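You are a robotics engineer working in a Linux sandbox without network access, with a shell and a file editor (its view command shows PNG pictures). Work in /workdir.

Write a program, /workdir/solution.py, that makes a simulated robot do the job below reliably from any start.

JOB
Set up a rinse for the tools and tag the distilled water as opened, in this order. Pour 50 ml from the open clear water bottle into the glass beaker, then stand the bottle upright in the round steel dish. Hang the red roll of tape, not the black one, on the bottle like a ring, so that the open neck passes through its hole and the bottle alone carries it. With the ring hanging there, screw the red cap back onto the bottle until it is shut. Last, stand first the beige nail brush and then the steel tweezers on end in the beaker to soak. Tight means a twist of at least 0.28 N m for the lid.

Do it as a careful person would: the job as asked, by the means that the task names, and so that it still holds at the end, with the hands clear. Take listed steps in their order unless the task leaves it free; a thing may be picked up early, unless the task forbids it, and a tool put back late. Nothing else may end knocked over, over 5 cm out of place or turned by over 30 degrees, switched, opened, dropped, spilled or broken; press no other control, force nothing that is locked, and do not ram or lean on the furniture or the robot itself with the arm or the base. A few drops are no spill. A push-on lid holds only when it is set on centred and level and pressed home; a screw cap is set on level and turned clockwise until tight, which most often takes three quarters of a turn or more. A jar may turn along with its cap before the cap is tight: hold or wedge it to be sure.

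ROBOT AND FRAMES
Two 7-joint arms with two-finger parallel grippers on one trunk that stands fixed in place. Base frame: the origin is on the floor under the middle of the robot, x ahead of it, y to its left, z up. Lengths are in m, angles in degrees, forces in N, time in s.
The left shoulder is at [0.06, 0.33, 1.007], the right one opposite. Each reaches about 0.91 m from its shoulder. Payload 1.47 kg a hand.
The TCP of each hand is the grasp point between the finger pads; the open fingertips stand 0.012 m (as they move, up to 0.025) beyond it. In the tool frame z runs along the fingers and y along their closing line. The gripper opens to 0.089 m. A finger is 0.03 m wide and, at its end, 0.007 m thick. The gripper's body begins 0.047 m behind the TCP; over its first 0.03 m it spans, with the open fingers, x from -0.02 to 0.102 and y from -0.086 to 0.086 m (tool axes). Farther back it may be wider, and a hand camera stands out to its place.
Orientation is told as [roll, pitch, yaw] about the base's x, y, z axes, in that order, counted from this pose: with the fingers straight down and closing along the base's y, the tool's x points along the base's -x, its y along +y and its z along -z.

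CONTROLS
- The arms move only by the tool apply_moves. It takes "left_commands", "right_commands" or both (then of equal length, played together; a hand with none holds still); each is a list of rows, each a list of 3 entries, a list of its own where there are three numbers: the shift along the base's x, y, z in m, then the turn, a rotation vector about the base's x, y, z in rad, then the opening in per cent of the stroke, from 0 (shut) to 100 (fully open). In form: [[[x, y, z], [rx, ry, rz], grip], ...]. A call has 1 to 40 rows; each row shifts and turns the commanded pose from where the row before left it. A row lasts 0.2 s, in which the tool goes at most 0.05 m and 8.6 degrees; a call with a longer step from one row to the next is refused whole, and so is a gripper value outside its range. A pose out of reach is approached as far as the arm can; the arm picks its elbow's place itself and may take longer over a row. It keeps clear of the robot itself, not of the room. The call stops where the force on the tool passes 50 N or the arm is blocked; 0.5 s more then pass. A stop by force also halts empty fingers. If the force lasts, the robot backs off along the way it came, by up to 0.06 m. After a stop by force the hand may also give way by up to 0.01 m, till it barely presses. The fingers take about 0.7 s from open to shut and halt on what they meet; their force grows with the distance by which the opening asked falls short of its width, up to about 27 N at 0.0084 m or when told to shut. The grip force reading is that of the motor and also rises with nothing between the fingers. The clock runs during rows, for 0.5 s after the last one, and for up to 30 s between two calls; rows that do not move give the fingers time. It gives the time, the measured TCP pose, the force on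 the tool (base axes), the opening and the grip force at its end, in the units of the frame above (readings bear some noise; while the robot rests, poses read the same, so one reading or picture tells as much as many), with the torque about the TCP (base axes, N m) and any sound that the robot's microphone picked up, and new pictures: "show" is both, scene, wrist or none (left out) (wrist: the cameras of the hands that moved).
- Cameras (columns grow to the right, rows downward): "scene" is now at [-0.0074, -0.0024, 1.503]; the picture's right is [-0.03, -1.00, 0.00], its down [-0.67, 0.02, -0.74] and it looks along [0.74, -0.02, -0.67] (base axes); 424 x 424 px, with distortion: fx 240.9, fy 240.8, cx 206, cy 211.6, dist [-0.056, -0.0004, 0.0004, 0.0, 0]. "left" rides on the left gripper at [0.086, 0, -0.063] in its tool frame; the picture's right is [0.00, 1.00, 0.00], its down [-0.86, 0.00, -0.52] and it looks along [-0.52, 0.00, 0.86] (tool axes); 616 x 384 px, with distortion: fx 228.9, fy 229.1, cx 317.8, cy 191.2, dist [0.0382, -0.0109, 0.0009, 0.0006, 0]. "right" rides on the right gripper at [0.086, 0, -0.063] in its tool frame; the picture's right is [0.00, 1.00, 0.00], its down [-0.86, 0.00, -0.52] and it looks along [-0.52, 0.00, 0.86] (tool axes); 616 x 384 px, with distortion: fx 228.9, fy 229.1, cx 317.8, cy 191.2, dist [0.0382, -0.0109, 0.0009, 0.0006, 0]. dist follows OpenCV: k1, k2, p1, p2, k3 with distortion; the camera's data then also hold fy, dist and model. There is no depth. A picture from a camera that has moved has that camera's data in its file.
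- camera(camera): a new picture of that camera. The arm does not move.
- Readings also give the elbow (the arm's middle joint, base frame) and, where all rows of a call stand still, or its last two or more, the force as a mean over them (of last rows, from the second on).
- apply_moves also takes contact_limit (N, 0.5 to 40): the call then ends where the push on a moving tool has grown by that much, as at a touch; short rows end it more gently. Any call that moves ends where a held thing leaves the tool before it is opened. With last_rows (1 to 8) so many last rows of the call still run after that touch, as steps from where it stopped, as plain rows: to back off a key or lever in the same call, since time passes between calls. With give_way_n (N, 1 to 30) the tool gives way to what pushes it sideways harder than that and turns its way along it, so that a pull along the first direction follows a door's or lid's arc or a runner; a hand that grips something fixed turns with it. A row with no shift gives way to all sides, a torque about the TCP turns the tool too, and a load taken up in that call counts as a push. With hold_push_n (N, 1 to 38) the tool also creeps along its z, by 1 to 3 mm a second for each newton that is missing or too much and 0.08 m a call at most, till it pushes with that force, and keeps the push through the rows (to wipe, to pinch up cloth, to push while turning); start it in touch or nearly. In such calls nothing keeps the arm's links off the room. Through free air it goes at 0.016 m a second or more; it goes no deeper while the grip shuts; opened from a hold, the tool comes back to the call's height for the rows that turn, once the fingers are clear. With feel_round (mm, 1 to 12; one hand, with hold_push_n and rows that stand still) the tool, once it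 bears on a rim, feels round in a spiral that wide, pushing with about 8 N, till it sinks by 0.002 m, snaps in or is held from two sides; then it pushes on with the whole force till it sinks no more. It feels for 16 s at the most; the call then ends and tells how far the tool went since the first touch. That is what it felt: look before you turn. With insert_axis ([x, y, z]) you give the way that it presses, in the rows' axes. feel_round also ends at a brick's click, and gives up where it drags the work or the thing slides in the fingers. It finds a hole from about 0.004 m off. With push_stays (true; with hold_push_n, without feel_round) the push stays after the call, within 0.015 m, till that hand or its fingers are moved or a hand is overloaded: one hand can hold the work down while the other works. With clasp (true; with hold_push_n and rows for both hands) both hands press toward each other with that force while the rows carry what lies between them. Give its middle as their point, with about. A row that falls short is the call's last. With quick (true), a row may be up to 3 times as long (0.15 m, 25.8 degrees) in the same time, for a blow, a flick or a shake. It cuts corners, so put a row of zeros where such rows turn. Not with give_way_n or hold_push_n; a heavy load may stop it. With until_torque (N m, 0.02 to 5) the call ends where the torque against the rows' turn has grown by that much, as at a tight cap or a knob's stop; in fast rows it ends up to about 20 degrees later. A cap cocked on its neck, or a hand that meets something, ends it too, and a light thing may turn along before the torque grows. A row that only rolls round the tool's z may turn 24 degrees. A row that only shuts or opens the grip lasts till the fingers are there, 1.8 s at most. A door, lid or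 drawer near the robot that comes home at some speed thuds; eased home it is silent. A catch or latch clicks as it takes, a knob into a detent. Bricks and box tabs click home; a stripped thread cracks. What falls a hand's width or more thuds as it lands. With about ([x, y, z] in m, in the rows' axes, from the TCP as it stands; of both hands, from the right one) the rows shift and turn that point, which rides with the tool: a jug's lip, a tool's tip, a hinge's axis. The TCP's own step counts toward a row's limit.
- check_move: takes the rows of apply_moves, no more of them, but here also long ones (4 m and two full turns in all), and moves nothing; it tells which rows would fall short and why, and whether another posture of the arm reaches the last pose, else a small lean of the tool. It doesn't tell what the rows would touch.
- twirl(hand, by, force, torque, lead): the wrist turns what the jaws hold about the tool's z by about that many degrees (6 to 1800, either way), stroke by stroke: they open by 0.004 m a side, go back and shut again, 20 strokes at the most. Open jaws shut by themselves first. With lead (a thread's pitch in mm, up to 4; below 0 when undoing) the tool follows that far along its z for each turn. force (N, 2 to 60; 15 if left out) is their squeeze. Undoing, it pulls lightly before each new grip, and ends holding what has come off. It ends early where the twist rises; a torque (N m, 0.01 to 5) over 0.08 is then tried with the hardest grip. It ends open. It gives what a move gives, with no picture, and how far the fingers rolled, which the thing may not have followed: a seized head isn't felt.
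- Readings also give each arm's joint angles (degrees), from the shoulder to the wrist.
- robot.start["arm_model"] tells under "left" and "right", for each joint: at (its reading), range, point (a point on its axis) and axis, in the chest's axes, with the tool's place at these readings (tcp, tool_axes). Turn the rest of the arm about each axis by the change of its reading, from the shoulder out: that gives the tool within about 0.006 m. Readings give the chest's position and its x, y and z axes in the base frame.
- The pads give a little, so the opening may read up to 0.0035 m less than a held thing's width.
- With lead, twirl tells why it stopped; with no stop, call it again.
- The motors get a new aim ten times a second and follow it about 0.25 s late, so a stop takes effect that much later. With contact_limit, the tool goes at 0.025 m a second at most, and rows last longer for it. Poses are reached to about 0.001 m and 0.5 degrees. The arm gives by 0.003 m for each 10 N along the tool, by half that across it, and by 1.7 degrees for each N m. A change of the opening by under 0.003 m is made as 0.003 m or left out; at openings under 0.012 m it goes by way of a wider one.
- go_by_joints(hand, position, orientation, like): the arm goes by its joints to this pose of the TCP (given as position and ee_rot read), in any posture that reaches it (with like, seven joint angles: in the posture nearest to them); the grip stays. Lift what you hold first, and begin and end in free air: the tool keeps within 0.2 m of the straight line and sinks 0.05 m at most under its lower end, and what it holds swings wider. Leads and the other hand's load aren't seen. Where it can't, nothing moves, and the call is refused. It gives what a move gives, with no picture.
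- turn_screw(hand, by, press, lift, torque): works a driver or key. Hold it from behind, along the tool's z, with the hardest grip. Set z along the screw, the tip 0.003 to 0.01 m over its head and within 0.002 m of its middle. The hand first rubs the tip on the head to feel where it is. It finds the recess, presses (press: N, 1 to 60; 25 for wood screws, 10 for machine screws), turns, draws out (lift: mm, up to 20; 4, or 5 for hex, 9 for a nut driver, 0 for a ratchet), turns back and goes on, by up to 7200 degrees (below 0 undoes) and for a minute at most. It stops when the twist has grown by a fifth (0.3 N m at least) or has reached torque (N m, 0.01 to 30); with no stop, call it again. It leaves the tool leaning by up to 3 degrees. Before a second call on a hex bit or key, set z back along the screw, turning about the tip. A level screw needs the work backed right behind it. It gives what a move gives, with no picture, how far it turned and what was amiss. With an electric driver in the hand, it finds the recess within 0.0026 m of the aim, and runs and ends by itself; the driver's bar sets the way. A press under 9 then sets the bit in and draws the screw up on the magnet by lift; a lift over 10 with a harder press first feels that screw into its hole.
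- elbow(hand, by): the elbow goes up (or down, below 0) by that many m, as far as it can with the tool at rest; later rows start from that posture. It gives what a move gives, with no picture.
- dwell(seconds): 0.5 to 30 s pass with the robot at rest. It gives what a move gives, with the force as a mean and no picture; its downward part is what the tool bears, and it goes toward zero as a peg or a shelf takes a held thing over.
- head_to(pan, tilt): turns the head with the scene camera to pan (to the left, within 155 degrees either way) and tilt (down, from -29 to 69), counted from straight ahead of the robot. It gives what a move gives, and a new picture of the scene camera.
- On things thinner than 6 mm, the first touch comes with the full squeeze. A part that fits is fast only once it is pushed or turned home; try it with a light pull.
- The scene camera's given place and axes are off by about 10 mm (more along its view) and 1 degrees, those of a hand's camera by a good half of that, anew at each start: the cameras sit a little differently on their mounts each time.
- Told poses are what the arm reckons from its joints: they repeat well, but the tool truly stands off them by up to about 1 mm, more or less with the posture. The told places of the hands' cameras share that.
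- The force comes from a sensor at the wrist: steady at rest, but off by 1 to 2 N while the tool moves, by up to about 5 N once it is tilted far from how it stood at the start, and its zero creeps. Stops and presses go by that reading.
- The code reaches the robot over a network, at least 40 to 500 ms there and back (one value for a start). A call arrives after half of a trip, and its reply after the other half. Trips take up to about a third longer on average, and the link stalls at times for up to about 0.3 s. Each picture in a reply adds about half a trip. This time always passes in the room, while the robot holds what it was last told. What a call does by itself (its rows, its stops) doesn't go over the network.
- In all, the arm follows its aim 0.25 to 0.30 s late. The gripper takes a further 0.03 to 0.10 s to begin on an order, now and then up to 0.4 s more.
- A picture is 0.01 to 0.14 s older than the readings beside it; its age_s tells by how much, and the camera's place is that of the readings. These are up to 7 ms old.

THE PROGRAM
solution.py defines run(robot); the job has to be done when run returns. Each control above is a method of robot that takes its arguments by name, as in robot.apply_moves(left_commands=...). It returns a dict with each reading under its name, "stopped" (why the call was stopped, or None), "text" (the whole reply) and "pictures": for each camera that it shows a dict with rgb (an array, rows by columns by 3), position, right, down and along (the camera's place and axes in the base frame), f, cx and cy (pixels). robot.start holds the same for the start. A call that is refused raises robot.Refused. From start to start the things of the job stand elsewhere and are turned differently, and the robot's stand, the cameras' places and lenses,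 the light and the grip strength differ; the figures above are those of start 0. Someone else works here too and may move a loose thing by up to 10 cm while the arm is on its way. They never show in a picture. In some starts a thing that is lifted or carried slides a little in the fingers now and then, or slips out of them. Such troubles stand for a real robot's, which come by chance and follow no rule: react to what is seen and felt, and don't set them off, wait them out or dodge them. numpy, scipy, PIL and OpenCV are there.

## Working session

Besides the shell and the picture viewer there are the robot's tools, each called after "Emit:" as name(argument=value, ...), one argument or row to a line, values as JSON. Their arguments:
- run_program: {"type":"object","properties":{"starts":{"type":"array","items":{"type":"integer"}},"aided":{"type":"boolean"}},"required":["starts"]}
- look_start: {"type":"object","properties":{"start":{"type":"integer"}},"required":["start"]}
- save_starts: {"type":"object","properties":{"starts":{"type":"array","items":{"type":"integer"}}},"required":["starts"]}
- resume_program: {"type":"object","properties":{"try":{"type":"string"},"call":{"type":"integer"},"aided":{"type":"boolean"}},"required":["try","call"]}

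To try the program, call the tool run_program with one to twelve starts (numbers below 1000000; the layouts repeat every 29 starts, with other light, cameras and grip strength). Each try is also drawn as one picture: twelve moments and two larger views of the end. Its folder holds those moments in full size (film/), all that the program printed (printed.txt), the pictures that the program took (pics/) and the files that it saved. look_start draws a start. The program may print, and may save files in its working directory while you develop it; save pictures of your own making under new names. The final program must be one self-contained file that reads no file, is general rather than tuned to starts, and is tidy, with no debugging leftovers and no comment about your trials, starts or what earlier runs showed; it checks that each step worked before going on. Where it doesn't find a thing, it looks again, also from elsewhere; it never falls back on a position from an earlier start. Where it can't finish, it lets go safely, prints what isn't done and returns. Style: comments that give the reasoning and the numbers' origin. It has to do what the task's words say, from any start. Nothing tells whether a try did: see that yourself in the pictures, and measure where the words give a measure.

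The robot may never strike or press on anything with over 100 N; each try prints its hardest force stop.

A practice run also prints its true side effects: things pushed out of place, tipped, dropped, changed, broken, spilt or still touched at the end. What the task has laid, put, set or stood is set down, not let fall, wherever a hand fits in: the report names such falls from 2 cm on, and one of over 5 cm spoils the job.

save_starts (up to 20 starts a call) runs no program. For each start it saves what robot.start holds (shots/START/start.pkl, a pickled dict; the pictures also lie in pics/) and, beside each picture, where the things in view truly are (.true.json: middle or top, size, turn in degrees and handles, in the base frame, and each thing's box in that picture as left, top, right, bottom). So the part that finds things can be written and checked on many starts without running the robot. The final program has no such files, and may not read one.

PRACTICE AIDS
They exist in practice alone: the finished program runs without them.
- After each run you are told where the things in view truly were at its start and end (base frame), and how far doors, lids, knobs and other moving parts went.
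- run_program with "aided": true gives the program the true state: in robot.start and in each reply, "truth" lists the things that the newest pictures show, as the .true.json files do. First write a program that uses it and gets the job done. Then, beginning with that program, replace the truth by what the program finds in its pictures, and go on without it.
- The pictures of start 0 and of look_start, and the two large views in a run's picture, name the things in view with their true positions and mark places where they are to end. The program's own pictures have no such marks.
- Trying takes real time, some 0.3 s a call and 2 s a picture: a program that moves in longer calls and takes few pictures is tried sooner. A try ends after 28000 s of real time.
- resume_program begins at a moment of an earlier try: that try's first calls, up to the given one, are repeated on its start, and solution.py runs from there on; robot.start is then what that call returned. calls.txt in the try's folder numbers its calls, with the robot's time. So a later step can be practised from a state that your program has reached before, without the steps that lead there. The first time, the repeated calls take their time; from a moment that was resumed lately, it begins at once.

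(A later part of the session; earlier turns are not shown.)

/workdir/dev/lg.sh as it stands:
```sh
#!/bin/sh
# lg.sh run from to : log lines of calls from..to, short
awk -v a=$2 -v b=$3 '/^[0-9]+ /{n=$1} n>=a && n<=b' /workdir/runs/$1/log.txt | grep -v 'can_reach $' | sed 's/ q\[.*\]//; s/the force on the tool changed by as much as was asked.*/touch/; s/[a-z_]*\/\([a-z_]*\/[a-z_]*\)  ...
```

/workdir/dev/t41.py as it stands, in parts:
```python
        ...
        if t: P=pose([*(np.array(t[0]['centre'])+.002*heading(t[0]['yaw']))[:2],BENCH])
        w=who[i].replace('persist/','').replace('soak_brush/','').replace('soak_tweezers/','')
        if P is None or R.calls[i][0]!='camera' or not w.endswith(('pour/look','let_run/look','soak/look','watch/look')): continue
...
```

Emit:
run_program(
  starts=[260,323,324,325,326,327,328,329,330,331,332,333],
)

```text
start 260: the program ran to its end; ended at 393 s after 242 calls; force stops 0; side effects: none; picture: runs/029_start260/film.png
truly, at the start (base frame, m): distilled water bottle middle [0.677, -0.021, 0.871], turned -30.0 degrees; lab beaker middle [0.569, -0.106, 0.797], turned 170.0 degrees; parts dish top [0.665, 0.22, 0.764], turned -90.0 degrees; insulating tape middle [0.626, 0.578, 0.759], turned -90.0 degrees; nail brush middle [0.604, -0.273, 0.767], turned 173.0 degrees; tweezers middle [0.561, -0.431, 0.754], turned -25.0 degrees; lid middle [0.57, 0.12, 0.761], turned -90.0 degrees
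truly, at the end (base frame, m): distilled water bottle middle [0.668, 0.222, 0.885], turned -46.0 degrees; lab beaker middle [0.568, -0.108, 0.797], turned 169.0 degrees; parts dish top [0.665, 0.22, 0.764], turned -90.0 degrees; insulating tape middle [0.668, 0.222, 0.975], turned -45.0 degrees; nail brush middle [0.566, -0.1, 0.801], turned 70.0 degrees; beaker top [0.566, -0.107, 0.754], turned 169.0 degrees; tweezers middle [0.563, -0.131, 0.814], turned 100.0 degrees; lid middle [0.668, 0.222, 1.0], turned 167.0 degrees; insulating tape middle [0.625, 0.46, 0.759], turned -90.0 degrees; soldering iron middle [0.823, 0.422, 0.788], turned -90.0 degrees; steel parts dish middle [0.665, 0.22, 0.771], turned -90.0 degrees; rechargeable battery middle [0.791, -0.484, 0.757], turned -76.0 degrees; rechargeable battery middle [0.798, -0.406, 0.757], turned -81.0 degrees; rechargeable battery middle [0.812, -0.445, 0.757], turned -98.0 degrees; iron stand middle [0.822, 0.417, 0.773], turned -90.0 degrees; rechargeable battery middle [0.806, -0.523, 0.757], turned -101.0 degrees
truly, parts that move: soldering station switch turns from 0 (shut) to 44 (open) degrees: -0 at the start, -0 to -0 on the way, -0 at the end; copy socket jaw slides from 0 (shut) to 5 (open) mm: 0 at the start, 0 to 0 on the way, 0 at the end; tester dial turns from 0 (shut) to 180 (open) degrees: 0 at the start, 0 to 0 on the way, 0 at the end; first charger bay spring slides from 0 (shut) to 4 (open) mm: -0 at the start, -0 to -0 on the way, -0 at the end; tester bay spring slides from 0 (shut) to 4 (open) mm: -0 at the start, -0 to -0 on the way, -0 at the end; check button slides from 0 (shut) to 3 (open) mm: -0 at the start, -0 to -0 on the way, -0 at the end; copy socket lever turns from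 0 (shut) to 80 (open) degrees: 0 at the start, 0 to 0 on the way, 0 at the end; write button slides from 0 (shut) to 3 (open) mm: -0 at the start, -0 to -0 on the way, -0 at the end
pour 50 ml into the beaker: the bottle slipped out of the fingers
pour 50 ml into the beaker: the bottle had been moved
poured 51 ml
stand the tweezers in the beaker: the right hand has no free way to the beaker
done

start 323: the program ran to its end; ended at 397 s after 208 calls; force stops 0; side effects: none; picture: runs/029_start323/film.png
truly, at the start (base frame, m): distilled water bottle middle [0.565, -0.025, 0.871], turned 39.0 degrees; lab beaker middle [0.638, 0.092, 0.797], turned -173.0 degrees; parts dish top [0.578, 0.284, 0.764], turned 139.0 degrees; insulating tape middle [0.643, 0.546, 0.759], turned -106.0 degrees; nail brush middle [0.589, -0.452, 0.767], turned 150.0 degrees; beaker top [0.636, 0.092, 0.754], turned -173.0 degrees; tweezers middle [0.588, -0.33, 0.754], turned 59.0 degrees
truly, at the end (base frame, m): distilled water bottle middle [0.578, 0.286, 0.885], turned 55.0 degrees; lab beaker middle [0.638, 0.092, 0.797], turned -173.0 degrees; parts dish top [0.578, 0.284, 0.764], turned 139.0 degrees; insulating tape middle [0.578, 0.286, 0.975], turned -125.0 degrees; nail brush middle [0.638, 0.101, 0.801], turned -98.0 degrees; lid middle [0.578, 0.286, 1.0], turned 154.0 degrees; insulating tape middle [0.575, 0.46, 0.759], turned -90.0 degrees; steel parts dish middle [0.578, 0.284, 0.771], turned 139.0 degrees; soldering iron middle [0.773, 0.422, 0.788], turned -90.0 degrees; rechargeable battery middle [0.741, -0.484, 0.757], turned -76.0 degrees; rechargeable battery middle [0.748, -0.406, 0.757], turned -81.0 degrees; rechargeable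 battery middle [0.762, -0.445, 0.757], turned -98.0 degrees; iron stand middle [0.772, 0.417, 0.773], turned -90.0 degrees; second charger bay spring middle [0.796, -0.356, 0.784], slid to -0.0 (shut 0.0, open 0.004); rechargeable battery middle [0.756, -0.523, 0.757], turned -101.0 degrees; first charger bay spring middle [0.796, -0.314, 0.784], slid to -0.0 (shut 0.0, open 0.004)
truly, parts that move: soldering station switch turns from 0 (shut) to 44 (open) degrees: -0 at the start, -0 to -0 on the way, -0 at the end; copy socket jaw slides from 0 (shut) to 5 (open) mm: 0 at the start, 0 to 0 on the way, 0 at the end; tester bay spring slides from 0 (shut) to 4 (open) mm: -0 at the start, -0 to -0 on the way, -0 at the end; tester dial turns from 0 (shut) to 180 (open) degrees: 0 at the start, 0 to 0 on the way, 0 at the end; first charger bay spring slides from 0 (shut) to 4 (open) mm: -0 at the start, -0 to -0 on the way, -0 at the end; second charger bay spring slides from 0 (shut) to 4 (open) mm: -0 at the start, -0 to -0 on the way, -0 at the end; write button slides from 0 (shut) to 3 (open) mm: -0 at the start, -0 to -0 on the way, -0 at the end; check button slides from 0 (shut) to 3 (open) mm: -0 at the start, -0 to -0 on the way, -0 at the end
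poured 48 ml
done

start 324: the program ran to its end; ended at 402 s after 204 calls; force stops 0; side effects: none; picture: runs/029_start324/film.png
truly, at the start (base frame, m): distilled water bottle middle [0.594, -0.027, 0.871], turned -105.0 degrees; lab beaker middle [0.607, -0.194, 0.797], turned 9.0 degrees; parts dish top [0.665, 0.17, 0.764], turned -90.0 degrees; insulating tape middle [0.677, 0.324, 0.759], turned -172.0 degrees; nail brush middle [0.714, -0.285, 0.767], turned -81.0 degrees; beaker top [0.609, -0.194, 0.754], turned 9.0 degrees; tweezers middle [0.596, -0.114, 0.754], turned -161.0 degrees; lid middle [0.57, 0.07, 0.761], turned -90.0 degrees
truly, at the end (base frame, m): distilled water bottle middle [0.666, 0.168, 0.885], turned -105.0 degrees; lab beaker middle [0.607, -0.194, 0.797], turned 11.0 degrees; parts dish top [0.665, 0.17, 0.764], turned -90.0 degrees; insulating tape middle [0.666, 0.168, 0.975], turned -165.0 degrees; nail brush middle [0.608, -0.192, 0.801], turned -81.0 degrees; tweezers middle [0.603, -0.218, 0.814], turned 80.0 degrees; lid middle [0.666, 0.168, 1.0], turned 168.0 degrees; insulating tape middle [0.625, 0.41, 0.759], turned -90.0 degrees; soldering iron middle [0.823, 0.372, 0.788], turned -90.0 degrees; rechargeable battery middle [0.798, -0.456, 0.757], turned -81.0 degrees; rechargeable battery middle [0.791, -0.534, 0.757], turned -76.0 degrees; second charger bay spring middle [0.846, -0.406, 0.784], slid to -0.0 (shut 0.0, open 0.004); rechargeable battery middle [0.812, -0.495, 0.757], turned -98.0 degrees; first charger bay spring middle [0.846, -0.364, 0.784], slid to -0.0 (shut 0.0, open 0.004); iron stand middle [0.822, 0.367, 0.773], turned -90.0 degrees; rechargeable battery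 middle [0.806, -0.573, 0.757], turned -101.0 degrees
truly, parts that move: soldering station switch turns from 0 (shut) to 44 (open) degrees: -0 at the start, -0 to -0 on the way, -0 at the end; copy socket jaw slides from 0 (shut) to 5 (open) mm: 0 at the start, 0 to 0 on the way, 0 at the end; tester bay spring slides from 0 (shut) to 4 (open) mm: -0 at the start, -0 to -0 on the way, -0 at the end; tester dial turns from 0 (shut) to 180 (open) degrees: 0 at the start, 0 to 0 on the way, 0 at the end; check button slides from 0 (shut) to 3 (open) mm: -0 at the start, -0 to -0 on the way, -0 at the end; copy socket lever turns from 0 (shut) to 80 (open) degrees: 0 at the start, 0 to 0 on the way, 0 at the end; write button slides from 0 (shut) to 3 (open) mm: -0 at the start, -0 to -0 on the way, -0 at the end; fume fan switch turns from 0 (shut) to 44 (open) degrees: -0 at the start, -0 to -0 on the way, -0 at the end
poured 52 ml
done

start 325: the program ran to its end; ended at 555 s after 380 calls; force stops 0; side effects: bottle tipped; spilled 59 ml or g; something was spilt; picture: runs/029_start325/film.png
truly, at the start (base frame, m): distilled water bottle middle [0.559, -0.009, 0.871], turned 107.0 degrees; lab beaker middle [0.721, -0.216, 0.797], turned 83.0 degrees; parts dish top [0.665, 0.22, 0.764], turned -90.0 degrees; insulating tape middle [0.658, 0.349, 0.759], turned 99.0 degrees; nail brush middle [0.688, -0.467, 0.767], turned 56.0 degrees; beaker top [0.721, -0.214, 0.754], turned 83.0 degrees; tweezers middle [0.608, -0.321, 0.754], turned 74.0 degrees
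truly, at the end (base frame, m): distilled water bottle middle [0.278, -0.184, 0.037], turned 117.0 degrees; lab beaker middle [0.727, -0.216, 0.797], turned 92.0 degrees; parts dish top [0.665, 0.22, 0.764], turned -90.0 degrees; insulating tape middle [0.658, 0.349, 0.759], turned 99.0 degrees; nail brush middle [0.688, -0.467, 0.767], turned 56.0 degrees; beaker top [0.727, -0.214, 0.754], turned 92.0 degrees; tweezers middle [0.608, -0.321, 0.754], turned 74.0 degrees; insulating tape middle [0.625, 0.46, 0.759], turned -90.0 degrees; soldering iron middle [0.823, 0.422, 0.788], turned -90.0 degrees; rechargeable battery middle [0.791, -0.484, 0.757], turned -76.0 degrees; steel parts dish middle [0.665, 0.22, 0.771], turned -90.0 degrees; rechargeable battery middle [0.798, -0.406, 0.757], turned -81.0 degrees; rechargeable battery middle [0.812, -0.445, 0.757], turned -98.0 degrees; rechargeable battery middle [0.806, -0.523, 0.757], turned -101.0 degrees; iron stand middle [0.822, 0.417, 0.773], turned -90.0 degrees
truly, parts that move: soldering station switch turns from 0 (shut) to 44 (open) degrees: -0 at the start, -0 to -0 on the way, -0 at the end; copy socket jaw slides from 0 (shut) to 5 (open) mm: 0 at the start, 0 to 0 on the way, 0 at the end; tester dial turns from 0 (shut) to 180 (open) degrees: 0 at the start, 0 to 0 on the way, 0 at the end; tester bay spring slides from 0 (shut) to 4 (open) mm: -0 at the start, -0 to -0 on the way, -0 at the end; copy socket lever turns from 0 (shut) to 80 (open) degrees: 0 at the start, 0 to 0 on the way, 0 at the end; write button slides from 0 (shut) to 3 (open) mm: -0 at the start, -0 to -0 on the way, -0 at the end; check button slides from 0 (shut) to 3 (open) mm: -0 at the start, -0 to -0 on the way, -0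 at the end; second charger bay spring slides from 0 (shut) to 4 (open) mm: -0 at the start, -0 to -0 on the way, -0 at the end
pour 50 ml into the beaker: no more water comes out of the bottle
pour 50 ml into the beaker: the bottle slipped out of the fingers
pour 50 ml into the beaker: found no bottle anywhere
pour 50 ml into the beaker: found no bottle anywhere
pour 50 ml into the beaker: found no bottle anywhere
pour 50 ml into the beaker: found no bottle anywhere
pour 50 ml into the beaker: lost sight of the bottle
not done: pour 50 ml into the beaker; stand the bottle in the dish; hang the red tape on the bottle; screw the cap on; stand the nail brush in the beaker; stand the tweezers in the beaker

start 326: the program ran to its end; ended at 371 s after 204 calls; force stops 0; side effects: none; picture: runs/029_start326/film.png
truly, at the start (base frame, m): distilled water bottle middle [0.685, 0.06, 0.871], turned -135.0 degrees; lab beaker middle [0.552, -0.054, 0.797], turned -38.0 degrees; parts dish top [0.665, 0.22, 0.764], turned -90.0 degrees; insulating tape middle [0.626, 0.557, 0.759], turned -130.0 degrees; nail brush middle [0.603, -0.191, 0.767], turned 47.0 degrees; tweezers middle [0.556, -0.5, 0.754], turned 53.0 degrees
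truly, at the end (base frame, m): distilled water bottle middle [0.667, 0.221, 0.885], turned -175.0 degrees; lab beaker middle [0.552, -0.054, 0.797], turned -38.0 degrees; parts dish top [0.665, 0.22, 0.764], turned -90.0 degrees; insulating tape middle [0.668, 0.221, 0.975], turned -144.0 degrees; nail brush middle [0.551, -0.047, 0.801], turned -101.0 degrees; beaker top [0.553, -0.055, 0.754], turned -38.0 degrees; tweezers middle [0.543, -0.068, 0.808], turned -24.0 degrees; lid middle [0.667, 0.221, 1.0], turned 164.0 degrees; insulating tape middle [0.625, 0.46, 0.759], turned -90.0 degrees; soldering iron middle [0.822, 0.422, 0.788], turned -90.0 degrees; steel parts dish middle [0.665, 0.22, 0.771], turned -90.0 degrees; rechargeable battery middle [0.791, -0.484, 0.757], turned -76.0 degrees; rechargeable battery middle [0.798, -0.406, 0.757], turned -81.0 degrees; rechargeable battery middle [0.812, -0.445, 0.757], turned -98.0 degrees; iron stand middle [0.822, 0.418, 0.773], turned -90.0 degrees; rechargeable battery middle [0.806, -0.523, 0.757], turned -101.0 degrees
truly, parts that move: soldering station switch turns from 0 (shut) to 44 (open) degrees: -0 at the start, -0 to -0 on the way, -0 at the end; copy socket jaw slides from 0 (shut) to 5 (open) mm: 0 at the start, 0 to 0 on the way, 0 at the end; tester dial turns from 0 (shut) to 180 (open) degrees: 0 at the start, 0 to 0 on the way, 0 at the end; first charger bay spring slides from 0 (shut) to 4 (open) mm: -0 at the start, -0 to -0 on the way, -0 at the end; tester bay spring slides from 0 (shut) to 4 (open) mm: -0 at the start, -0 to -0 on the way, -0 at the end; second charger bay spring slides from 0 (shut) to 4 (open) mm: -0 at the start, -0 to -0 on the way, -0 at the end; check button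 slides from 0 (shut) to 3 (open) mm: -0 at the start, -0 to -0 on the way, -0 at the end; write button slides from 0 (shut) to 3 (open) mm: -0 at the start, -0 to -0 on the way, -0 at the end
poured 49 ml
done

start 327: the program ran to its end; ended at 355 s after 193 calls; force stops 0; side effects: none; picture: runs/029_start327/film.png
truly, at the start (base frame, m): distilled water bottle middle [0.681, 0.039, 0.871], turned 18.0 degrees; lab beaker middle [0.64, -0.087, 0.797], turned 5.0 degrees; parts dish top [0.568, 0.272, 0.764], turned 85.0 degrees; insulating tape middle [0.538, 0.565, 0.759], turned -29.0 degrees; nail brush middle [0.68, -0.348, 0.767], turned -157.0 degrees; beaker top [0.642, -0.087, 0.754], turned 5.0 degrees; tweezers middle [0.549, -0.351, 0.754], turned -175.0 degrees
truly, at the end (base frame, m): distilled water bottle middle [0.575, 0.277, 0.885], turned 50.0 degrees; lab beaker middle [0.64, -0.087, 0.797], turned 5.0 degrees; parts dish top [0.568, 0.272, 0.764], turned 85.0 degrees; insulating tape middle [0.577, 0.276, 0.975], turned -7.0 degrees; nail brush middle [0.643, -0.081, 0.801], turned 93.0 degrees; beaker top [0.642, -0.087, 0.754], turned 5.0 degrees; tweezers middle [0.637, -0.112, 0.814], turned 80.0 degrees; lid middle [0.575, 0.277, 1.0], turned -171.0 degrees; insulating tape middle [0.625, 0.46, 0.759], turned -90.0 degrees; steel parts dish middle [0.568, 0.272, 0.771], turned 85.0 degrees; soldering iron middle [0.823, 0.422, 0.788], turned -90.0 degrees; rechargeable battery middle [0.791, -0.484, 0.757], turned -76.0 degrees; rechargeable battery middle [0.798, -0.406, 0.757], turned -81.0 degrees; rechargeable battery middle [0.812, -0.445, 0.757], turned -98.0 degrees; rechargeable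 battery middle [0.806, -0.523, 0.757], turned -101.0 degrees; iron stand middle [0.822, 0.417, 0.773], turned -90.0 degrees
truly, parts that move: soldering station switch turns from 0 (shut) to 44 (open) degrees: -0 at the start, -0 to -0 on the way, -0 at the end; copy socket jaw slides from 0 (shut) to 5 (open) mm: 0 at the start, 0 to 0 on the way, 0 at the end; tester dial turns from 0 (shut) to 180 (open) degrees: 0 at the start, 0 to 0 on the way, 0 at the end; tester bay spring slides from 0 (shut) to 4 (open) mm: -0 at the start, -0 to -0 on the way, -0 at the end; check button slides from 0 (shut) to 3 (open) mm: -0 at the start, -0 to -0 on the way, -0 at the end; eraser timer dial turns from 0 (shut) to 270 (open) degrees: 0 at the start, 0 to 0 on the way, 0 at the end; copy socket lever turns from 0 (shut) to 80 (open) degrees: 0 at the start, 0 to 0 on the way, 0 at the end; write button slides from 0 (shut) to 3 (open) mm: -0 at the start, -0 to -0 on the way, -0 at the end
poured 51 ml
done

start 328: the program ran to its end; ended at 394 s after 211 calls; force stops 0; side effects: none; picture: runs/029_start328/film.png
truly, at the start (base frame, m): distilled water bottle middle [0.621, -0.031, 0.871], turned -87.0 degrees; lab beaker middle [0.696, -0.131, 0.797], turned -85.0 degrees; parts dish top [0.633, 0.213, 0.764], turned 101.0 degrees; insulating tape middle [0.753, 0.376, 0.759], turned 86.0 degrees; nail brush middle [0.726, -0.51, 0.767], turned -160.0 degrees; beaker top [0.696, -0.133, 0.754], turned -85.0 degrees; tweezers middle [0.615, -0.496, 0.754], turned 120.0 degrees
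truly, at the end (base frame, m): distilled water bottle middle [0.636, 0.213, 0.885], turned -65.0 degrees; lab beaker middle [0.696, -0.131, 0.797], turned -85.0 degrees; parts dish top [0.633, 0.213, 0.764], turned 101.0 degrees; insulating tape middle [0.636, 0.213, 0.975], turned 85.0 degrees; nail brush middle [0.696, -0.127, 0.801], turned 83.0 degrees; beaker top [0.696, -0.133, 0.754], turned -85.0 degrees; tweezers middle [0.688, -0.157, 0.814], turned 60.0 degrees; lid middle [0.636, 0.213, 1.0], turned 156.0 degrees; insulating tape middle [0.675, 0.41, 0.759], turned -90.0 degrees; steel parts dish middle [0.633, 0.213, 0.771], turned 101.0 degrees; soldering iron middle [0.873, 0.372, 0.788], turned -90.0 degrees; rechargeable battery middle [0.848, -0.456, 0.757], turned -81.0 degrees
truly, parts that move: copy socket lever turns from 0 (shut) to 80 (open) degrees: 0 at the start, 0 to 0 on the way, 0 at the end; copy socket jaw slides from 0 (shut) to 5 (open) mm: 0 at the start, 0 to 0 on the way, 0 at the end; tester bay spring slides from 0 (shut) to 4 (open) mm: -0 at the start, -0 to -0 on the way, -0 at the end; tester dial turns from 0 (shut) to 180 (open) degrees: 0 at the start, 0 to 0 on the way, 0 at the end; write button slides from 0 (shut) to 3 (open) mm: -0 at the start, -0 to -0 on the way, -0 at the end; check button slides from 0 (shut) to 3 (open) mm: -0 at the start, -0 to -0 on the way, -0 at the end; eraser timer dial turns from 0 (shut) to 270 (open) degrees: 0 at the start, 0 to 0 on the way, 0 at the end; fume fan switch turns from 0 (shut) to 44 (open) degrees: -0 at the start, -0 to -0 on the way, -0 at the end
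poured 52 ml
hang the red tape on the bottle: the red tape had been moved
done

start 329: the program ran to its end; ended at 432 s after 203 calls; force stops 0; side effects: none; picture: runs/029_start329/film.png
truly, at the start (base frame, m): distilled water bottle middle [0.645, -0.04, 0.871], turned -133.0 degrees; lab beaker middle [0.686, -0.255, 0.797], turned 112.0 degrees; parts dish top [0.615, 0.17, 0.764], turned -90.0 degrees; insulating tape middle [0.513, 0.524, 0.759], turned -163.0 degrees; nail brush middle [0.501, -0.362, 0.767], turned 159.0 degrees; beaker top [0.685, -0.253, 0.754], turned 112.0 degrees; tweezers middle [0.483, -0.114, 0.754], turned -100.0 degrees; lid middle [0.52, 0.07, 0.761], turned -90.0 degrees
truly, at the end (base frame, m): distilled water bottle middle [0.615, 0.17, 0.885], turned -122.0 degrees; lab beaker middle [0.686, -0.255, 0.797], turned 112.0 degrees; parts dish top [0.615, 0.17, 0.764], turned -90.0 degrees; insulating tape middle [0.615, 0.17, 0.975], turned -152.0 degrees; nail brush middle [0.69, -0.249, 0.801], turned -130.0 degrees; beaker top [0.685, -0.253, 0.754], turned 112.0 degrees; tweezers middle [0.67, -0.274, 0.814], turned 61.0 degrees; lid middle [0.615, 0.17, 1.0], turned 169.0 degrees; insulating tape middle [0.575, 0.41, 0.759], turned -90.0 degrees; soldering iron middle [0.773, 0.372, 0.788], turned -90.0 degrees; rechargeable battery middle [0.748, -0.456, 0.757], turned -81.0 degrees; second charger bay spring middle [0.796, -0.406, 0.784], slid to -0.0 (shut 0.0, open 0.004); rechargeable battery middle [0.741, -0.534, 0.757], turned -76.0 degrees; first charger bay spring middle [0.796, -0.364, 0.784], slid to -0.0 (shut 0.0, open 0.004); rechargeable battery middle [0.762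, -0.495, 0.757], turned -98.0 degrees; iron stand middle [0.772, 0.367, 0.773], turned -90.0 degrees
truly, parts that move: soldering station switch turns from 0 (shut) to 44 (open) degrees: -0 at the start, -0 to -0 on the way, -0 at the end; temperature dial turns from 0 (shut) to 270 (open) degrees: 0 at the start, 0 to 0 on the way, 0 at the end; copy socket jaw slides from 0 (shut) to 5 (open) mm: 0 at the start, 0 to 0 on the way, 0 at the end; copy socket lever turns from 0 (shut) to 80 (open) degrees: 0 at the start, 0 to 0 on the way, 0 at the end; write button slides from 0 (shut) to 3 (open) mm: -0 at the start, -0 to -0 on the way, -0 at the end; fume fan switch turns from 0 (shut) to 44 (open) degrees: -0 at the start, -0 to -0 on the way, -0 at the end; tester dial turns from 0 (shut) to 180 (open) degrees: 0 at the start, 0 to 0 on the way, 0 at the end; second charger bay spring slides from 0 (shut) to 4 (open) mm: -0 at the start, -0 to -0 on the way, -0 at the end
poured 52 ml
done

start 330: the program ran to its end; ended at 363 s after 204 calls; force stops 0; side effects: none; picture: runs/029_start330/film.png
truly, at the start (base frame, m): distilled water bottle middle [0.637, 0.005, 0.871], turned 38.0 degrees; lab beaker middle [0.71, -0.276, 0.797], turned 122.0 degrees; parts dish top [0.665, 0.22, 0.764], turned -90.0 degrees; insulating tape middle [0.526, 0.463, 0.759], turned 78.0 degrees; nail brush middle [0.612, -0.347, 0.767], turned -85.0 degrees; beaker top [0.709, -0.274, 0.754], turned 122.0 degrees; tweezers middle [0.621, -0.142, 0.754], turned -90.0 degrees; lid middle [0.57, 0.12, 0.761], turned -90.0 degrees
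truly, at the end (base frame, m): distilled water bottle middle [0.664, 0.22, 0.885], turned 40.0 degrees; lab beaker middle [0.71, -0.276, 0.797], turned 122.0 degrees; parts dish top [0.665, 0.22, 0.764], turned -90.0 degrees; insulating tape middle [0.664, 0.22, 0.975], turned 40.0 degrees; nail brush middle [0.713, -0.281, 0.801], turned -59.0 degrees; beaker top [0.709, -0.274, 0.754], turned 122.0 degrees; tweezers middle [0.695, -0.267, 0.808], turned 46.0 degrees; lid middle [0.664, 0.22, 1.0], turned 171.0 degrees; insulating tape middle [0.625, 0.46, 0.759], turned -90.0 degrees; soldering iron middle [0.823, 0.422, 0.788], turned -90.0 degrees; steel parts dish middle [0.665, 0.22, 0.771], turned -90.0 degrees; rechargeable battery middle [0.791, -0.484, 0.757], turned -76.0 degrees; rechargeable battery middle [0.798, -0.406, 0.757], turned -81.0 degrees; rechargeable battery middle [0.812, -0.445, 0.757], turned -98.0 degrees; iron stand middle [0.822, 0.417, 0.773], turned -90.0 degrees; rechargeable battery middle [0.806, -0.523, 0.757], turned -101.0 degrees
truly, parts that move: soldering station switch turns from 0 (shut) to 44 (open) degrees: -0 at the start, -0 to -0 on the way, -0 at the end; copy socket jaw slides from 0 (shut) to 5 (open) mm: 0 at the start, 0 to 0 on the way, 0 at the end; tester dial turns from 0 (shut) to 180 (open) degrees: 0 at the start, 0 to 0 on the way, 0 at the end; tester bay spring slides from 0 (shut) to 4 (open) mm: -0 at the start, -0 to -0 on the way, -0 at the end; check button slides from 0 (shut) to 3 (open) mm: -0 at the start, -0 to -0 on the way, -0 at the end; copy socket lever turns from 0 (shut) to 80 (open) degrees: 0 at the start, 0 to 0 on the way, 0 at the end; write button slides from 0 (shut) to 3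 (open) mm: -0 at the start, -0 to -0 on the way, -0 at the end; eraser timer dial turns from 0 (shut) to 270 (open) degrees: 0 at the start, 0 to 0 on the way, 0 at the end
poured 48 ml
done

start 331: the program ran to its end; ended at 359 s after 213 calls; force stops 0; side effects: none; picture: runs/029_start331/film.png
truly, at the start (base frame, m): distilled water bottle middle [0.626, 0.013, 0.871], turned -165.0 degrees; lab beaker middle [0.688, -0.101, 0.797], turned -8.0 degrees; parts dish top [0.665, 0.27, 0.764], turned -90.0 degrees; insulating tape middle [0.638, 0.423, 0.759], turned 56.0 degrees; nail brush middle [0.525, -0.089, 0.767], turned 72.0 degrees; beaker top [0.69, -0.101, 0.754], turned -8.0 degrees; tweezers middle [0.562, -0.231, 0.754], turned 94.0 degrees; lid middle [0.57, 0.17, 0.761], turned -90.0 degrees
truly, at the end (base frame, m): distilled water bottle middle [0.667, 0.276, 0.885], turned -165.0 degrees; lab beaker middle [0.688, -0.101, 0.797], turned -8.0 degrees; parts dish top [0.665, 0.27, 0.764], turned -90.0 degrees; insulating tape middle [0.667, 0.275, 0.975], turned 44.0 degrees; nail brush middle [0.696, -0.107, 0.801], turned 140.0 degrees; beaker top [0.69, -0.101, 0.754], turned -8.0 degrees; tweezers middle [0.675, -0.099, 0.808], turned 65.0 degrees; lid middle [0.667, 0.276, 1.0], turned 152.0 degrees; insulating tape middle [0.625, 0.51, 0.759], turned -90.0 degrees; steel parts dish middle [0.665, 0.27, 0.771], turned -90.0 degrees; soldering iron middle [0.823, 0.472, 0.788], turned -90.0 degrees; rechargeable battery middle [0.791, -0.434, 0.757], turned -76.0 degrees; rechargeable battery middle [0.806, -0.473, 0.757], turned -101.0 degrees; rechargeable battery middle [0.798, -0.356, 0.757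], turned -81.0 degrees; rechargeable battery middle [0.812, -0.395, 0.757], turned -98.0 degrees; iron stand middle [0.822, 0.467, 0.773], turned -90.0 degrees
truly, parts that move: tester dial turns from 0 (shut) to 180 (open) degrees: 0 at the start, 0 to 0 on the way, 0 at the end; copy socket jaw slides from 0 (shut) to 5 (open) mm: 0 at the start, 0 to 0 on the way, 0 at the end; write button slides from 0 (shut) to 3 (open) mm: -0 at the start, -0 to -0 on the way, -0 at the end; copy socket lever turns from 0 (shut) to 80 (open) degrees: 0 at the start, 0 to 0 on the way, 0 at the end; tester bay spring slides from 0 (shut) to 4 (open) mm: -0 at the start, -0 to -0 on the way, -0 at the end; check button slides from 0 (shut) to 3 (open) mm: -0 at the start, -0 to -0 on the way, -0 at the end; fume fan switch turns from 0 (shut) to 44 (open) degrees: -0 at the start, -0 to -0 on the way, -0 at the end; soldering station switch turns from 0 (shut) to 44 (open) degrees: -0 at the start, -0 to -0 on the way, -0 at the end
poured 52 ml
stand the tweezers in the beaker: lost sight of the tweezers
done

start 332: the program ran to its end; ended at 353 s after 185 calls; force stops 0; side effects: none; picture: runs/029_start332/film.png
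truly, at the start (base frame, m): distilled water bottle middle [0.71, 0.019, 0.871], turned 171.0 degrees; lab beaker middle [0.678, -0.155, 0.797], turned 162.0 degrees; parts dish top [0.665, 0.22, 0.764], turned -90.0 degrees; insulating tape middle [0.576, 0.344, 0.759], turned -79.0 degrees; nail brush middle [0.584, -0.398, 0.767], turned -17.0 degrees; beaker top [0.676, -0.154, 0.754], turned 162.0 degrees; tweezers middle [0.581, -0.123, 0.754], turned -81.0 degrees
truly, at the end (base frame, m): distilled water bottle middle [0.666, 0.217, 0.885], turned -167.0 degrees; lab beaker middle [0.678, -0.155, 0.797], turned 162.0 degrees; parts dish top [0.665, 0.22, 0.764], turned -90.0 degrees; insulating tape middle [0.665, 0.217, 0.976], turned -66.0 degrees; nail brush middle [0.678, -0.145, 0.801], turned -112.0 degrees; beaker top [0.676, -0.154, 0.754], turned 162.0 degrees; tweezers middle [0.668, -0.177, 0.813], turned 59.0 degrees; lid middle [0.666, 0.217, 1.0], turned 172.0 degrees; insulating tape middle [0.625, 0.46, 0.759], turned -90.0 degrees; soldering iron middle [0.823, 0.422, 0.788], turned -90.0 degrees; rechargeable battery middle [0.791, -0.484, 0.757], turned -76.0 degrees; steel parts dish middle [0.665, 0.22, 0.771], turned -90.0 degrees; rechargeable battery middle [0.798, -0.406, 0.757], turned -81.0 degrees; rechargeable battery middle [0.812, -0.445, 0.757], turned -98.0 degrees; rechargeable battery middle [0.806, -0.523, 0.757], turned -101.0 degrees; iron stand middle [0.822, 0.417, 0.773], turned -90.0 degrees
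truly, parts that move: soldering station switch turns from 0 (shut) to 44 (open) degrees: -0 at the start, -0 to -0 on the way, -0 at the end; copy socket jaw slides from 0 (shut) to 5 (open) mm: 0 at the start, 0 to 0 on the way, 0 at the end; tester dial turns from 0 (shut) to 180 (open) degrees: 0 at the start, 0 to 0 on the way, 0 at the end; tester bay spring slides from 0 (shut) to 4 (open) mm: -0 at the start, -0 to -0 on the way, -0 at the end; check button slides from 0 (shut) to 3 (open) mm: -0 at the start, -0 to -0 on the way, -0 at the end; write button slides from 0 (shut) to 3 (open) mm: -0 at the start, -0 to -0 on the way, -0 at the end; copy socket lever turns from 0 (shut) to 80 (open) degrees: 0 at the start, 0 to 0 on the way, 0 at the end; eraser timer dial turns from 0 (shut) to 270 (open) degrees: 0 at the start, 0 to 0 on the way, 0 at the end
poured 51 ml
done

start 333: the program ran to its end; ended at 387 s after 205 calls; force stops 0; side effects: none; picture: runs/029_start333/film.png
truly, at the start (base frame, m): distilled water bottle middle [0.642, 0.099, 0.871], turned -175.0 degrees; lab beaker middle [0.527, 0.069, 0.797], turned 91.0 degrees; parts dish top [0.665, 0.27, 0.764], turned -90.0 degrees; insulating tape middle [0.53, 0.361, 0.759], turned -24.0 degrees; nail brush middle [0.651, -0.319, 0.767], turned 36.0 degrees; tweezers middle [0.69, -0.01, 0.754], turned 0.0 degrees
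truly, at the end (base frame, m): distilled water bottle middle [0.666, 0.273, 0.885], turned -155.0 degrees; lab beaker middle [0.527, 0.069, 0.797], turned 91.0 degrees; parts dish top [0.665, 0.27, 0.764], turned -90.0 degrees; insulating tape middle [0.665, 0.273, 0.976], turned 33.0 degrees; nail brush middle [0.529, 0.076, 0.801], turned -109.0 degrees; beaker top [0.527, 0.071, 0.754], turned 91.0 degrees; tweezers middle [0.527, 0.044, 0.813], turned 121.0 degrees; lid middle [0.666, 0.273, 1.0], turned -29.0 degrees; insulating tape middle [0.625, 0.51, 0.759], turned -90.0 degrees; steel parts dish middle [0.665, 0.27, 0.771], turned -90.0 degrees; soldering iron middle [0.823, 0.472, 0.788], turned -90.0 degrees; rechargeable battery middle [0.791, -0.434, 0.757], turned -76.0 degrees; rechargeable battery middle [0.806, -0.473, 0.757], turned -101.0 degrees; rechargeable battery middle [0.798, -0.356, 0.757], turned -81.0 degrees; rechargeable battery middle [0.812, -0.395, 0.757], turned -98.0 degrees; iron stand middle [0.822, 0.467, 0.773], turned -90.0 degrees
truly, parts that move: tester dial turns from 0 (shut) to 180 (open) degrees: 0 at the start, 0 to 0 on the way, 0 at the end; copy socket jaw slides from 0 (shut) to 5 (open) mm: 0 at the start, 0 to 0 on the way, 0 at the end; check button slides from 0 (shut) to 3 (open) mm: -0 at the start, -0 to -0 on the way, -0 at the end; copy socket lever turns from 0 (shut) to 80 (open) degrees: 0 at the start, 0 to 0 on the way, 0 at the end; eraser timer dial turns from 0 (shut) to 270 (open) degrees: 0 at the start, 0 to 0 on the way, 0 at the end; fume fan switch turns from 0 (shut) to 44 (open) degrees: -0 at the start, -0 to -0 on the way, -0 at the end; second charger bay spring slides from 0 (shut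) to 4 (open) mm: -0 at the start, -0 to -0 on the way, -0 at the end; first charger bay spring slides from 0 (shut) to 4 (open) mm: -0 at the start, -0 to -0 on the way, -0 at the end
poured 49 ml
done
```

```bash
cd /workdir; W=150 dev/lg.sh 029_start325 5 110 | grep -v -E 'cand|fit (dish|black|bottle 0.00)|weight' | sed -e 's/persist\///; s/pour\///' | cut -c1-130 | head -130
```

```text
6 20.7 take_bottle/reach_for/close_in/go/move l (460.7,479.8,1119.5) x^90.2 w88.8 F[-0.2,0.0,0.0]
8 25.8 take_bottle/reach_for/go/move r (504.8,-104.8,1020.4) x^0.0 w88.8 F[-1.5,0.7,-0.9]
9 0.0 take_bottle/close_in/look right
      fit bottle 0.84 at (561.1,-7.2,871.5) lean 0.0 d(2.3,3.0,0.0)
      fit bottle 0.84 at (561.1,-7.2,871.5) lean 0.0 d(0.0,0.0,0.0)
      fit beaker 0.58 at (723.7,-214.9,845.0) lean 0.0 d(3.0,2.1,0.0)
      fit beaker 0.58 at (723.7,-214.9,845.0) lean 0.0 d(3.0,2.1,0.0)
      fit beaker 0.58 at (722.2,-214.3,845.0) lean 0.0 d(1.4,2.6,0.0)
      fit beaker 0.58 at (724.3,-216.6,845.0) lean 0.0 d(3.5,0.3,0.0)
      fit beaker 0.58 at (724.3,-215.5,845.0) lean 0.0 d(3.5,1.4,0.0)
      fit beaker 0.58 at (723.7,-214.9,845.0) lean 0.0 d(2.9,2.1,0.0)
      fit beaker 0.58 at (723.8,-214.9,845.0) lean 0.0 d(3.1,2.0,0.0)
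      fit beaker 0.58 at (723.8,-214.9,845.0) lean 0.0 d(3.1,2.0,0.0)
      fit beaker 0.58 at (723.8,-215.0,845.0) lean 0.0 d(3.0,2.0,0.0)
      fit beaker 0.58 at (723.8,-214.9,845.0) lean 0.0 d(3.0,2.1,0.0)
      fit beaker 0.58 at (723.7,-214.9,845.0) lean 0.0 d(2.9,2.1,0.0)
      fit beaker 0.67 at (723.7,-214.7,845.0) lean 0.0 d(2.9,2.2,0.0)
      fit beaker 0.58 at (723.6,-214.8,845.0) lean 0.0 d(2.9,2.1,0.0)
10 28.6 take_bottle/close_in/move r (515.9,-85.1,930.3) x^0.0 w88.8 F[-1.1,0.6,-1.1]
11 0.0 take_bottle/close_in/look right
      fit bottle 0.65 at (561.6,-7.5,871.5) lean 0.0 d(0.4,-0.3,0.0)
      fit bottle 0.64 at (561.6,-7.5,871.5) lean 0.0 d(0.0,-0.0,0.0)
      fit beaker 0.00 at (720.8,-217.0,845.0) lean 0.0 d(0.0,0.0,0.0)
12 30.1 take_bottle/close_in/move r (530.7,-59.0,890.1) x^0.0 w88.8 F[-1.4,0.7,-1.2]
13 0.0 take_bottle/close_in/look right
      fit bottle 0.56 at (561.8,-7.9,871.5) lean 0.0 d(0.3,-0.4,0.0)
      fit bottle 0.55 at (561.8,-8.0,871.5) lean 0.0 d(0.0,-0.0,0.0)
      fit beaker 0.00 at (720.8,-217.0,845.0) lean 0.0 d(0.0,0.0,0.0)
14 33.6 take_bottle/close_in/touch r (562.0,-7.4,889.9) x^0.0 w88.8 F[-1.9,0.3,-1.5]
19 40.0 take_bottle/seize/move r (561.8,-7.6,890.1) x^0.0 w69.6 F[-1.9,0.2,-1.4]
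20 42.4 take_bottle/back_out/move r (562.6,-7.9,1009.7) x^0.2 w69.2 F[-1.0,0.5,-3.5]
21 0.0 lift/look right
      fit bottle 0.16 at (562.6,-8.2,991.1) lean 0.2 d(0.0,-0.0,-0.0)
      fit bottle 0.35 at (566.7,-3.9,988.5) lean 0.2 d(4.2,4.3,-2.6)
      fit bottle 0.36 at (565.9,-6.8,988.4) lean 5.0 d(-2.0,-7.8,-2.3)
27 50.4 go/move r (678.0,-284.5,1012.2) x^0.4 w69.2 F[-1.6,1.0,-3.3]
28 54.0 move r (611.1,-229.5,947.1) x^70.1 w69.2 F[-0.9,0.7,-3.7]
29 0.0 look right
      fit bottle 0.07 at (597.5,-218.6,940.6) lean 70.1 d(0.0,-0.0,0.0)
      fit bottle 0.13 at (599.0,-220.4,935.7) lean 70.1 d(1.4,-1.8,-4.9)
      fit bottle 0.13 at (597.7,-214.8,936.9) lean 70.3 d(-9.9,-10.1,-3.3)
      fit beaker 0.71 at (724.5,-213.2,845.0) lean 0.0 d(3.8,3.7,0.0)
      fit beaker 0.71 at (724.6,-213.3,845.0) lean 0.0 d(3.8,3.7,0.0)
      fit beaker 0.77 at (724.6,-213.3,845.0) lean 0.0 d(3.8,3.7,0.0)
      fit beaker 0.68 at (724.6,-213.3,845.0) lean 0.0 d(3.8,3.7,0.0)
      fit beaker 0.71 at (724.6,-213.3,845.0) lean 0.0 d(3.8,3.6,-0.0)
      fit beaker 0.69 at (724.6,-213.4,845.0) lean 0.0 d(3.8,3.5,-0.0)
      fit beaker 0.63 at (724.6,-213.3,845.0) lean 0.0 d(3.8,3.6,0.0)
      fit beaker 0.68 at (724.9,-213.3,845.0) lean 0.0 d(4.1,3.7,-0.0)
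      fit beaker 0.68 at (724.7,-213.2,845.0) lean 0.0 d(4.0,3.8,0.0)
      fit beaker 0.68 at (724.7,-213.1,845.0) lean 0.0 d(3.9,3.8,0.0)
      fit beaker 0.76 at (724.6,-213.2,845.0) lean 0.0 d(3.8,3.7,0.0)
      fit beaker 0.68 at (724.5,-213.1,845.0) lean 0.0 d(3.8,3.8,0.0)
      fit beaker 0.63 at (724.6,-213.3,845.0) lean 0.0 d(3.8,3.6,0.0)
30 56.0 fill/move r (560.4,-288.9,949.3) x^70.1 w69.2 F[-1.5,0.9,-3.0]
31 0.0 fill/look right
      fit bottle 0.07 at (546.9,-277.9,942.8) lean 70.1 d(0.0,-0.0,0.0)
      fit bottle 0.21 at (548.8,-279.1,936.6) lean 70.1 d(2.0,-1.2,-6.2)
      fit bottle 0.14 at (549.5,-269.3,939.6) lean 70.3 d(-7.2,-4.7,-2.8)
      fit beaker 0.71 at (726.3,-212.1,845.0) lean 0.0 d(4.0,3.4,0.0)
      fit beaker 0.74 at (726.3,-212.0,845.0) lean 0.0 d(4.0,3.5,0.0)
      fit beaker 0.68 at (726.2,-212.0,845.0) lean 0.0 d(3.9,3.5,0.0)
      fit beaker 0.68 at (726.2,-212.0,845.0) lean 0.0 d(3.9,3.5,0.0)
      fit beaker 0.68 at (726.1,-212.0,845.0) lean 0.0 d(3.8,3.5,0.0)
      fit beaker 0.68 at (726.1,-212.0,845.0) lean 0.0 d(3.8,3.4,0.0)
      fit beaker 0.68 at (726.2,-212.0,845.0) lean 0.0 d(3.9,3.5,0.0)
      fit beaker 0.68 at (726.9,-211.9,845.0) lean 0.0 d(4.6,3.5,-0.0)
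      fit beaker 0.68 at (726.4,-211.9,845.0) lean 0.0 d(4.1,3.6,0.0)
      fit beaker 0.68 at (726.3,-212.0,845.0) lean 0.0 d(4.0,3.5,0.0)
      fit beaker 0.68 at (726.3,-211.8,845.0) lean 0.0 d(4.0,3.7,0.0)
      fit beaker 0.63 at (726.6,-212.4,845.0) lean 0.0 d(4.3,3.1,0.0)
      fit beaker 0.74 at (726.2,-212.0,845.0) lean 0.0 d(3.9,3.4,0.0)
      fit beaker 0.30 at (723.4,-216.4,851.0) lean 0.0 d(1.1,-0.9,-0.0)
      fit beaker 0.33 at (723.8,-216.7,850.9) lean 0.0 d(1.5,-1.2,-7.1)
      fit beaker 0.09 at (724.0,-216.9,864.6) lean 0.0 d(1.7,-1.4,-0.4)
   ~~ gauge None
32 61.1 fill/move r (639.3,-144.9,879.8) x^88.8 w69.2 F[-1.7,0.5,-3.4]
   ~~ weighed 0.0: 0.0 -> 0.0
37 0.0 fill/look right
      fit bottle 0.22 at (624.9,-133.1,879.0) lean 88.8 d(-0.0,0.0,0.0)
      fit bottle 0.26 at (625.5,-130.8,884.5) lean 88.8 d(0.6,2.3,5.5)
      fit bottle 0.29 at (626.1,-125.6,883.0) lean 88.8 d(-4.4,0.4,3.9)
      fit beaker 1.00 at (724.6,-213.5,845.0) lean 0.0 d(2.3,1.9,-0.0)
      fit beaker 1.00 at (724.5,-213.6,845.0) lean 0.0 d(2.2,1.9,-0.0)
      fit beaker 1.00 at (724.6,-213.7,845.0) lean 0.0 d(2.3,1.8,0.0)
      fit beaker 1.00 at (724.6,-213.7,845.0) lean 0.0 d(2.3,1.8,0.0)
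      fit beaker 1.00 at (724.5,-213.6,845.0) lean 0.0 d(2.2,1.9,-0.0)
      fit beaker 1.00 at (724.5,-213.9,845.0) lean 0.0 d(2.2,1.6,-0.0)
      fit beaker 0.95 at (724.6,-215.3,845.0) lean 0.0 d(2.3,0.1,0.0)
      fit beaker 1.00 at (724.8,-213.3,845.0) lean 0.0 d(2.5,2.2,-0.0)
      fit beaker 1.00 at (724.4,-213.7,845.0) lean 0.0 d(2.1,1.7,-0.0)
      fit beaker 1.00 at (724.4,-213.7,845.0) lean 0.0 d(2.1,1.8,-0.0)
      fit beaker 1.00 at (724.6,-213.6,845.0) lean 0.0 d(2.3,1.8,0.0)
      fit beaker 1.00 at (724.5,-213.6,845.0) lean 0.0 d(2.2,1.9,-0.0)
      fit beaker 1.00 at (724.5,-213.7,845.0) lean 0.0 d(2.2,1.8,-0.0)
38 66.7 fill/move r (640.5,-146.3,880.4) x^88.4 w69.2 F[-2.0,0.7,-3.6]
39 67.9 fill/let_run/move r (639.9,-146.2,885.2) x^91.8 w69.2 F[-2.0,0.6,-3.2]
40 70.0 fill/let_run/move r (639.2,-145.6,880.6) x^88.7 w69.2 F[-1.8,0.1,-3.7]
   ~~ run 0.0 + 2.5 -> 2.5 onset 91.63 err None
41 72.2 fill/move r (641.8,-147.0,883.4) x^70.1 w69.2 F[-1.4,0.8,-3.4]
42 74.7 fill/move r (559.9,-288.5,947.2) x^70.0 w69.2 F[-1.6,0.4,-3.5]
43 0.0 fill/look right
      fit bottle 0.08 at (546.4,-277.5,940.7) lean 70.0 d(0.0,-0.0,0.0)
      fit bottle 0.21 at (548.6,-278.0,933.9) lean 70.0 d(2.3,-0.5,-6.8)
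      fit bottle 0.13 at (546.7,-272.9,938.1) lean 70.1 d(-7.0,-5.0,-2.4)
      fit beaker 0.76 at (726.6,-212.5,845.0) lean 0.0 d(4.3,2.9,0.0)
      fit beaker 0.69 at (726.3,-212.2,845.0) lean 0.0 d(4.0,3.2,0.0)
      fit beaker 0.71 at (726.2,-212.3,845.0) lean 0.0 d(3.9,3.2,0.0)
      fit beaker 0.71 at (726.1,-212.3,845.0) lean 0.0 d(3.8,3.2,0.0)
      fit beaker 0.66 at (726.1,-212.3,845.0) lean 0.0 d(3.8,3.2,0.0)
      fit beaker 0.68 at (726.1,-212.2,845.0) lean 0.0 d(3.8,3.2,0.0)
      fit beaker 0.71 at (726.2,-212.3,845.0) lean 0.0 d(3.9,3.2,0.0)
      fit beaker 0.74 at (727.1,-212.3,845.0) lean 0.0 d(4.7,3.1,0.0)
      fit beaker 0.71 at (726.5,-212.2,845.0) lean 0.0 d(4.2,3.3,0.0)
      fit beaker 0.71 at (726.3,-212.3,845.0) lean 0.0 d(4.0,3.2,0.0)
      fit beaker 0.71 at (726.3,-212.0,845.0) lean 0.0 d(4.0,3.5,0.0)
      fit beaker 0.69 at (726.8,-212.8,845.0) lean 0.0 d(4.5,2.6,0.0)
      fit beaker 0.71 at (726.4,-212.4,845.0) lean 0.0 d(4.1,3.1,0.0)
      fit beaker 0.23 at (723.0,-216.1,851.4) lean 0.0 d(0.7,-0.6,0.4)
      fit beaker 0.20 at (723.8,-216.7,851.6) lean 0.0 d(1.5,-1.3,-6.4)
      fit beaker 0.16 at (724.1,-216.9,867.2) lean 0.0 d(1.8,-1.5,2.2)
   ~~ gauge None
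44 79.7 fill/move r (640.0,-145.3,881.9) x^88.5 w69.2 F[-1.7,0.3,-3.2]
   ~~ weighed 2.3: 1.2 -> 1.2
49 0.0 fill/look right
      fit bottle 0.19 at (625.6,-133.7,880.9) lean 88.5 d(-0.0,0.0,0.0)
      fit bottle 0.24 at (625.5,-132.3,886.2) lean 88.5 d(-0.0,1.4,5.3)
      fit bottle 0.25 at (626.9,-126.3,884.3) lean 88.5 d(-3.4,1.4,3.4)
      fit beaker 1.00 at (724.7,-213.6,845.0) lean 0.0 d(2.4,1.9,0.0)
      fit beaker 1.00 at (724.9,-213.3,845.0) lean 0.0 d(2.6,2.2,-0.0)
```

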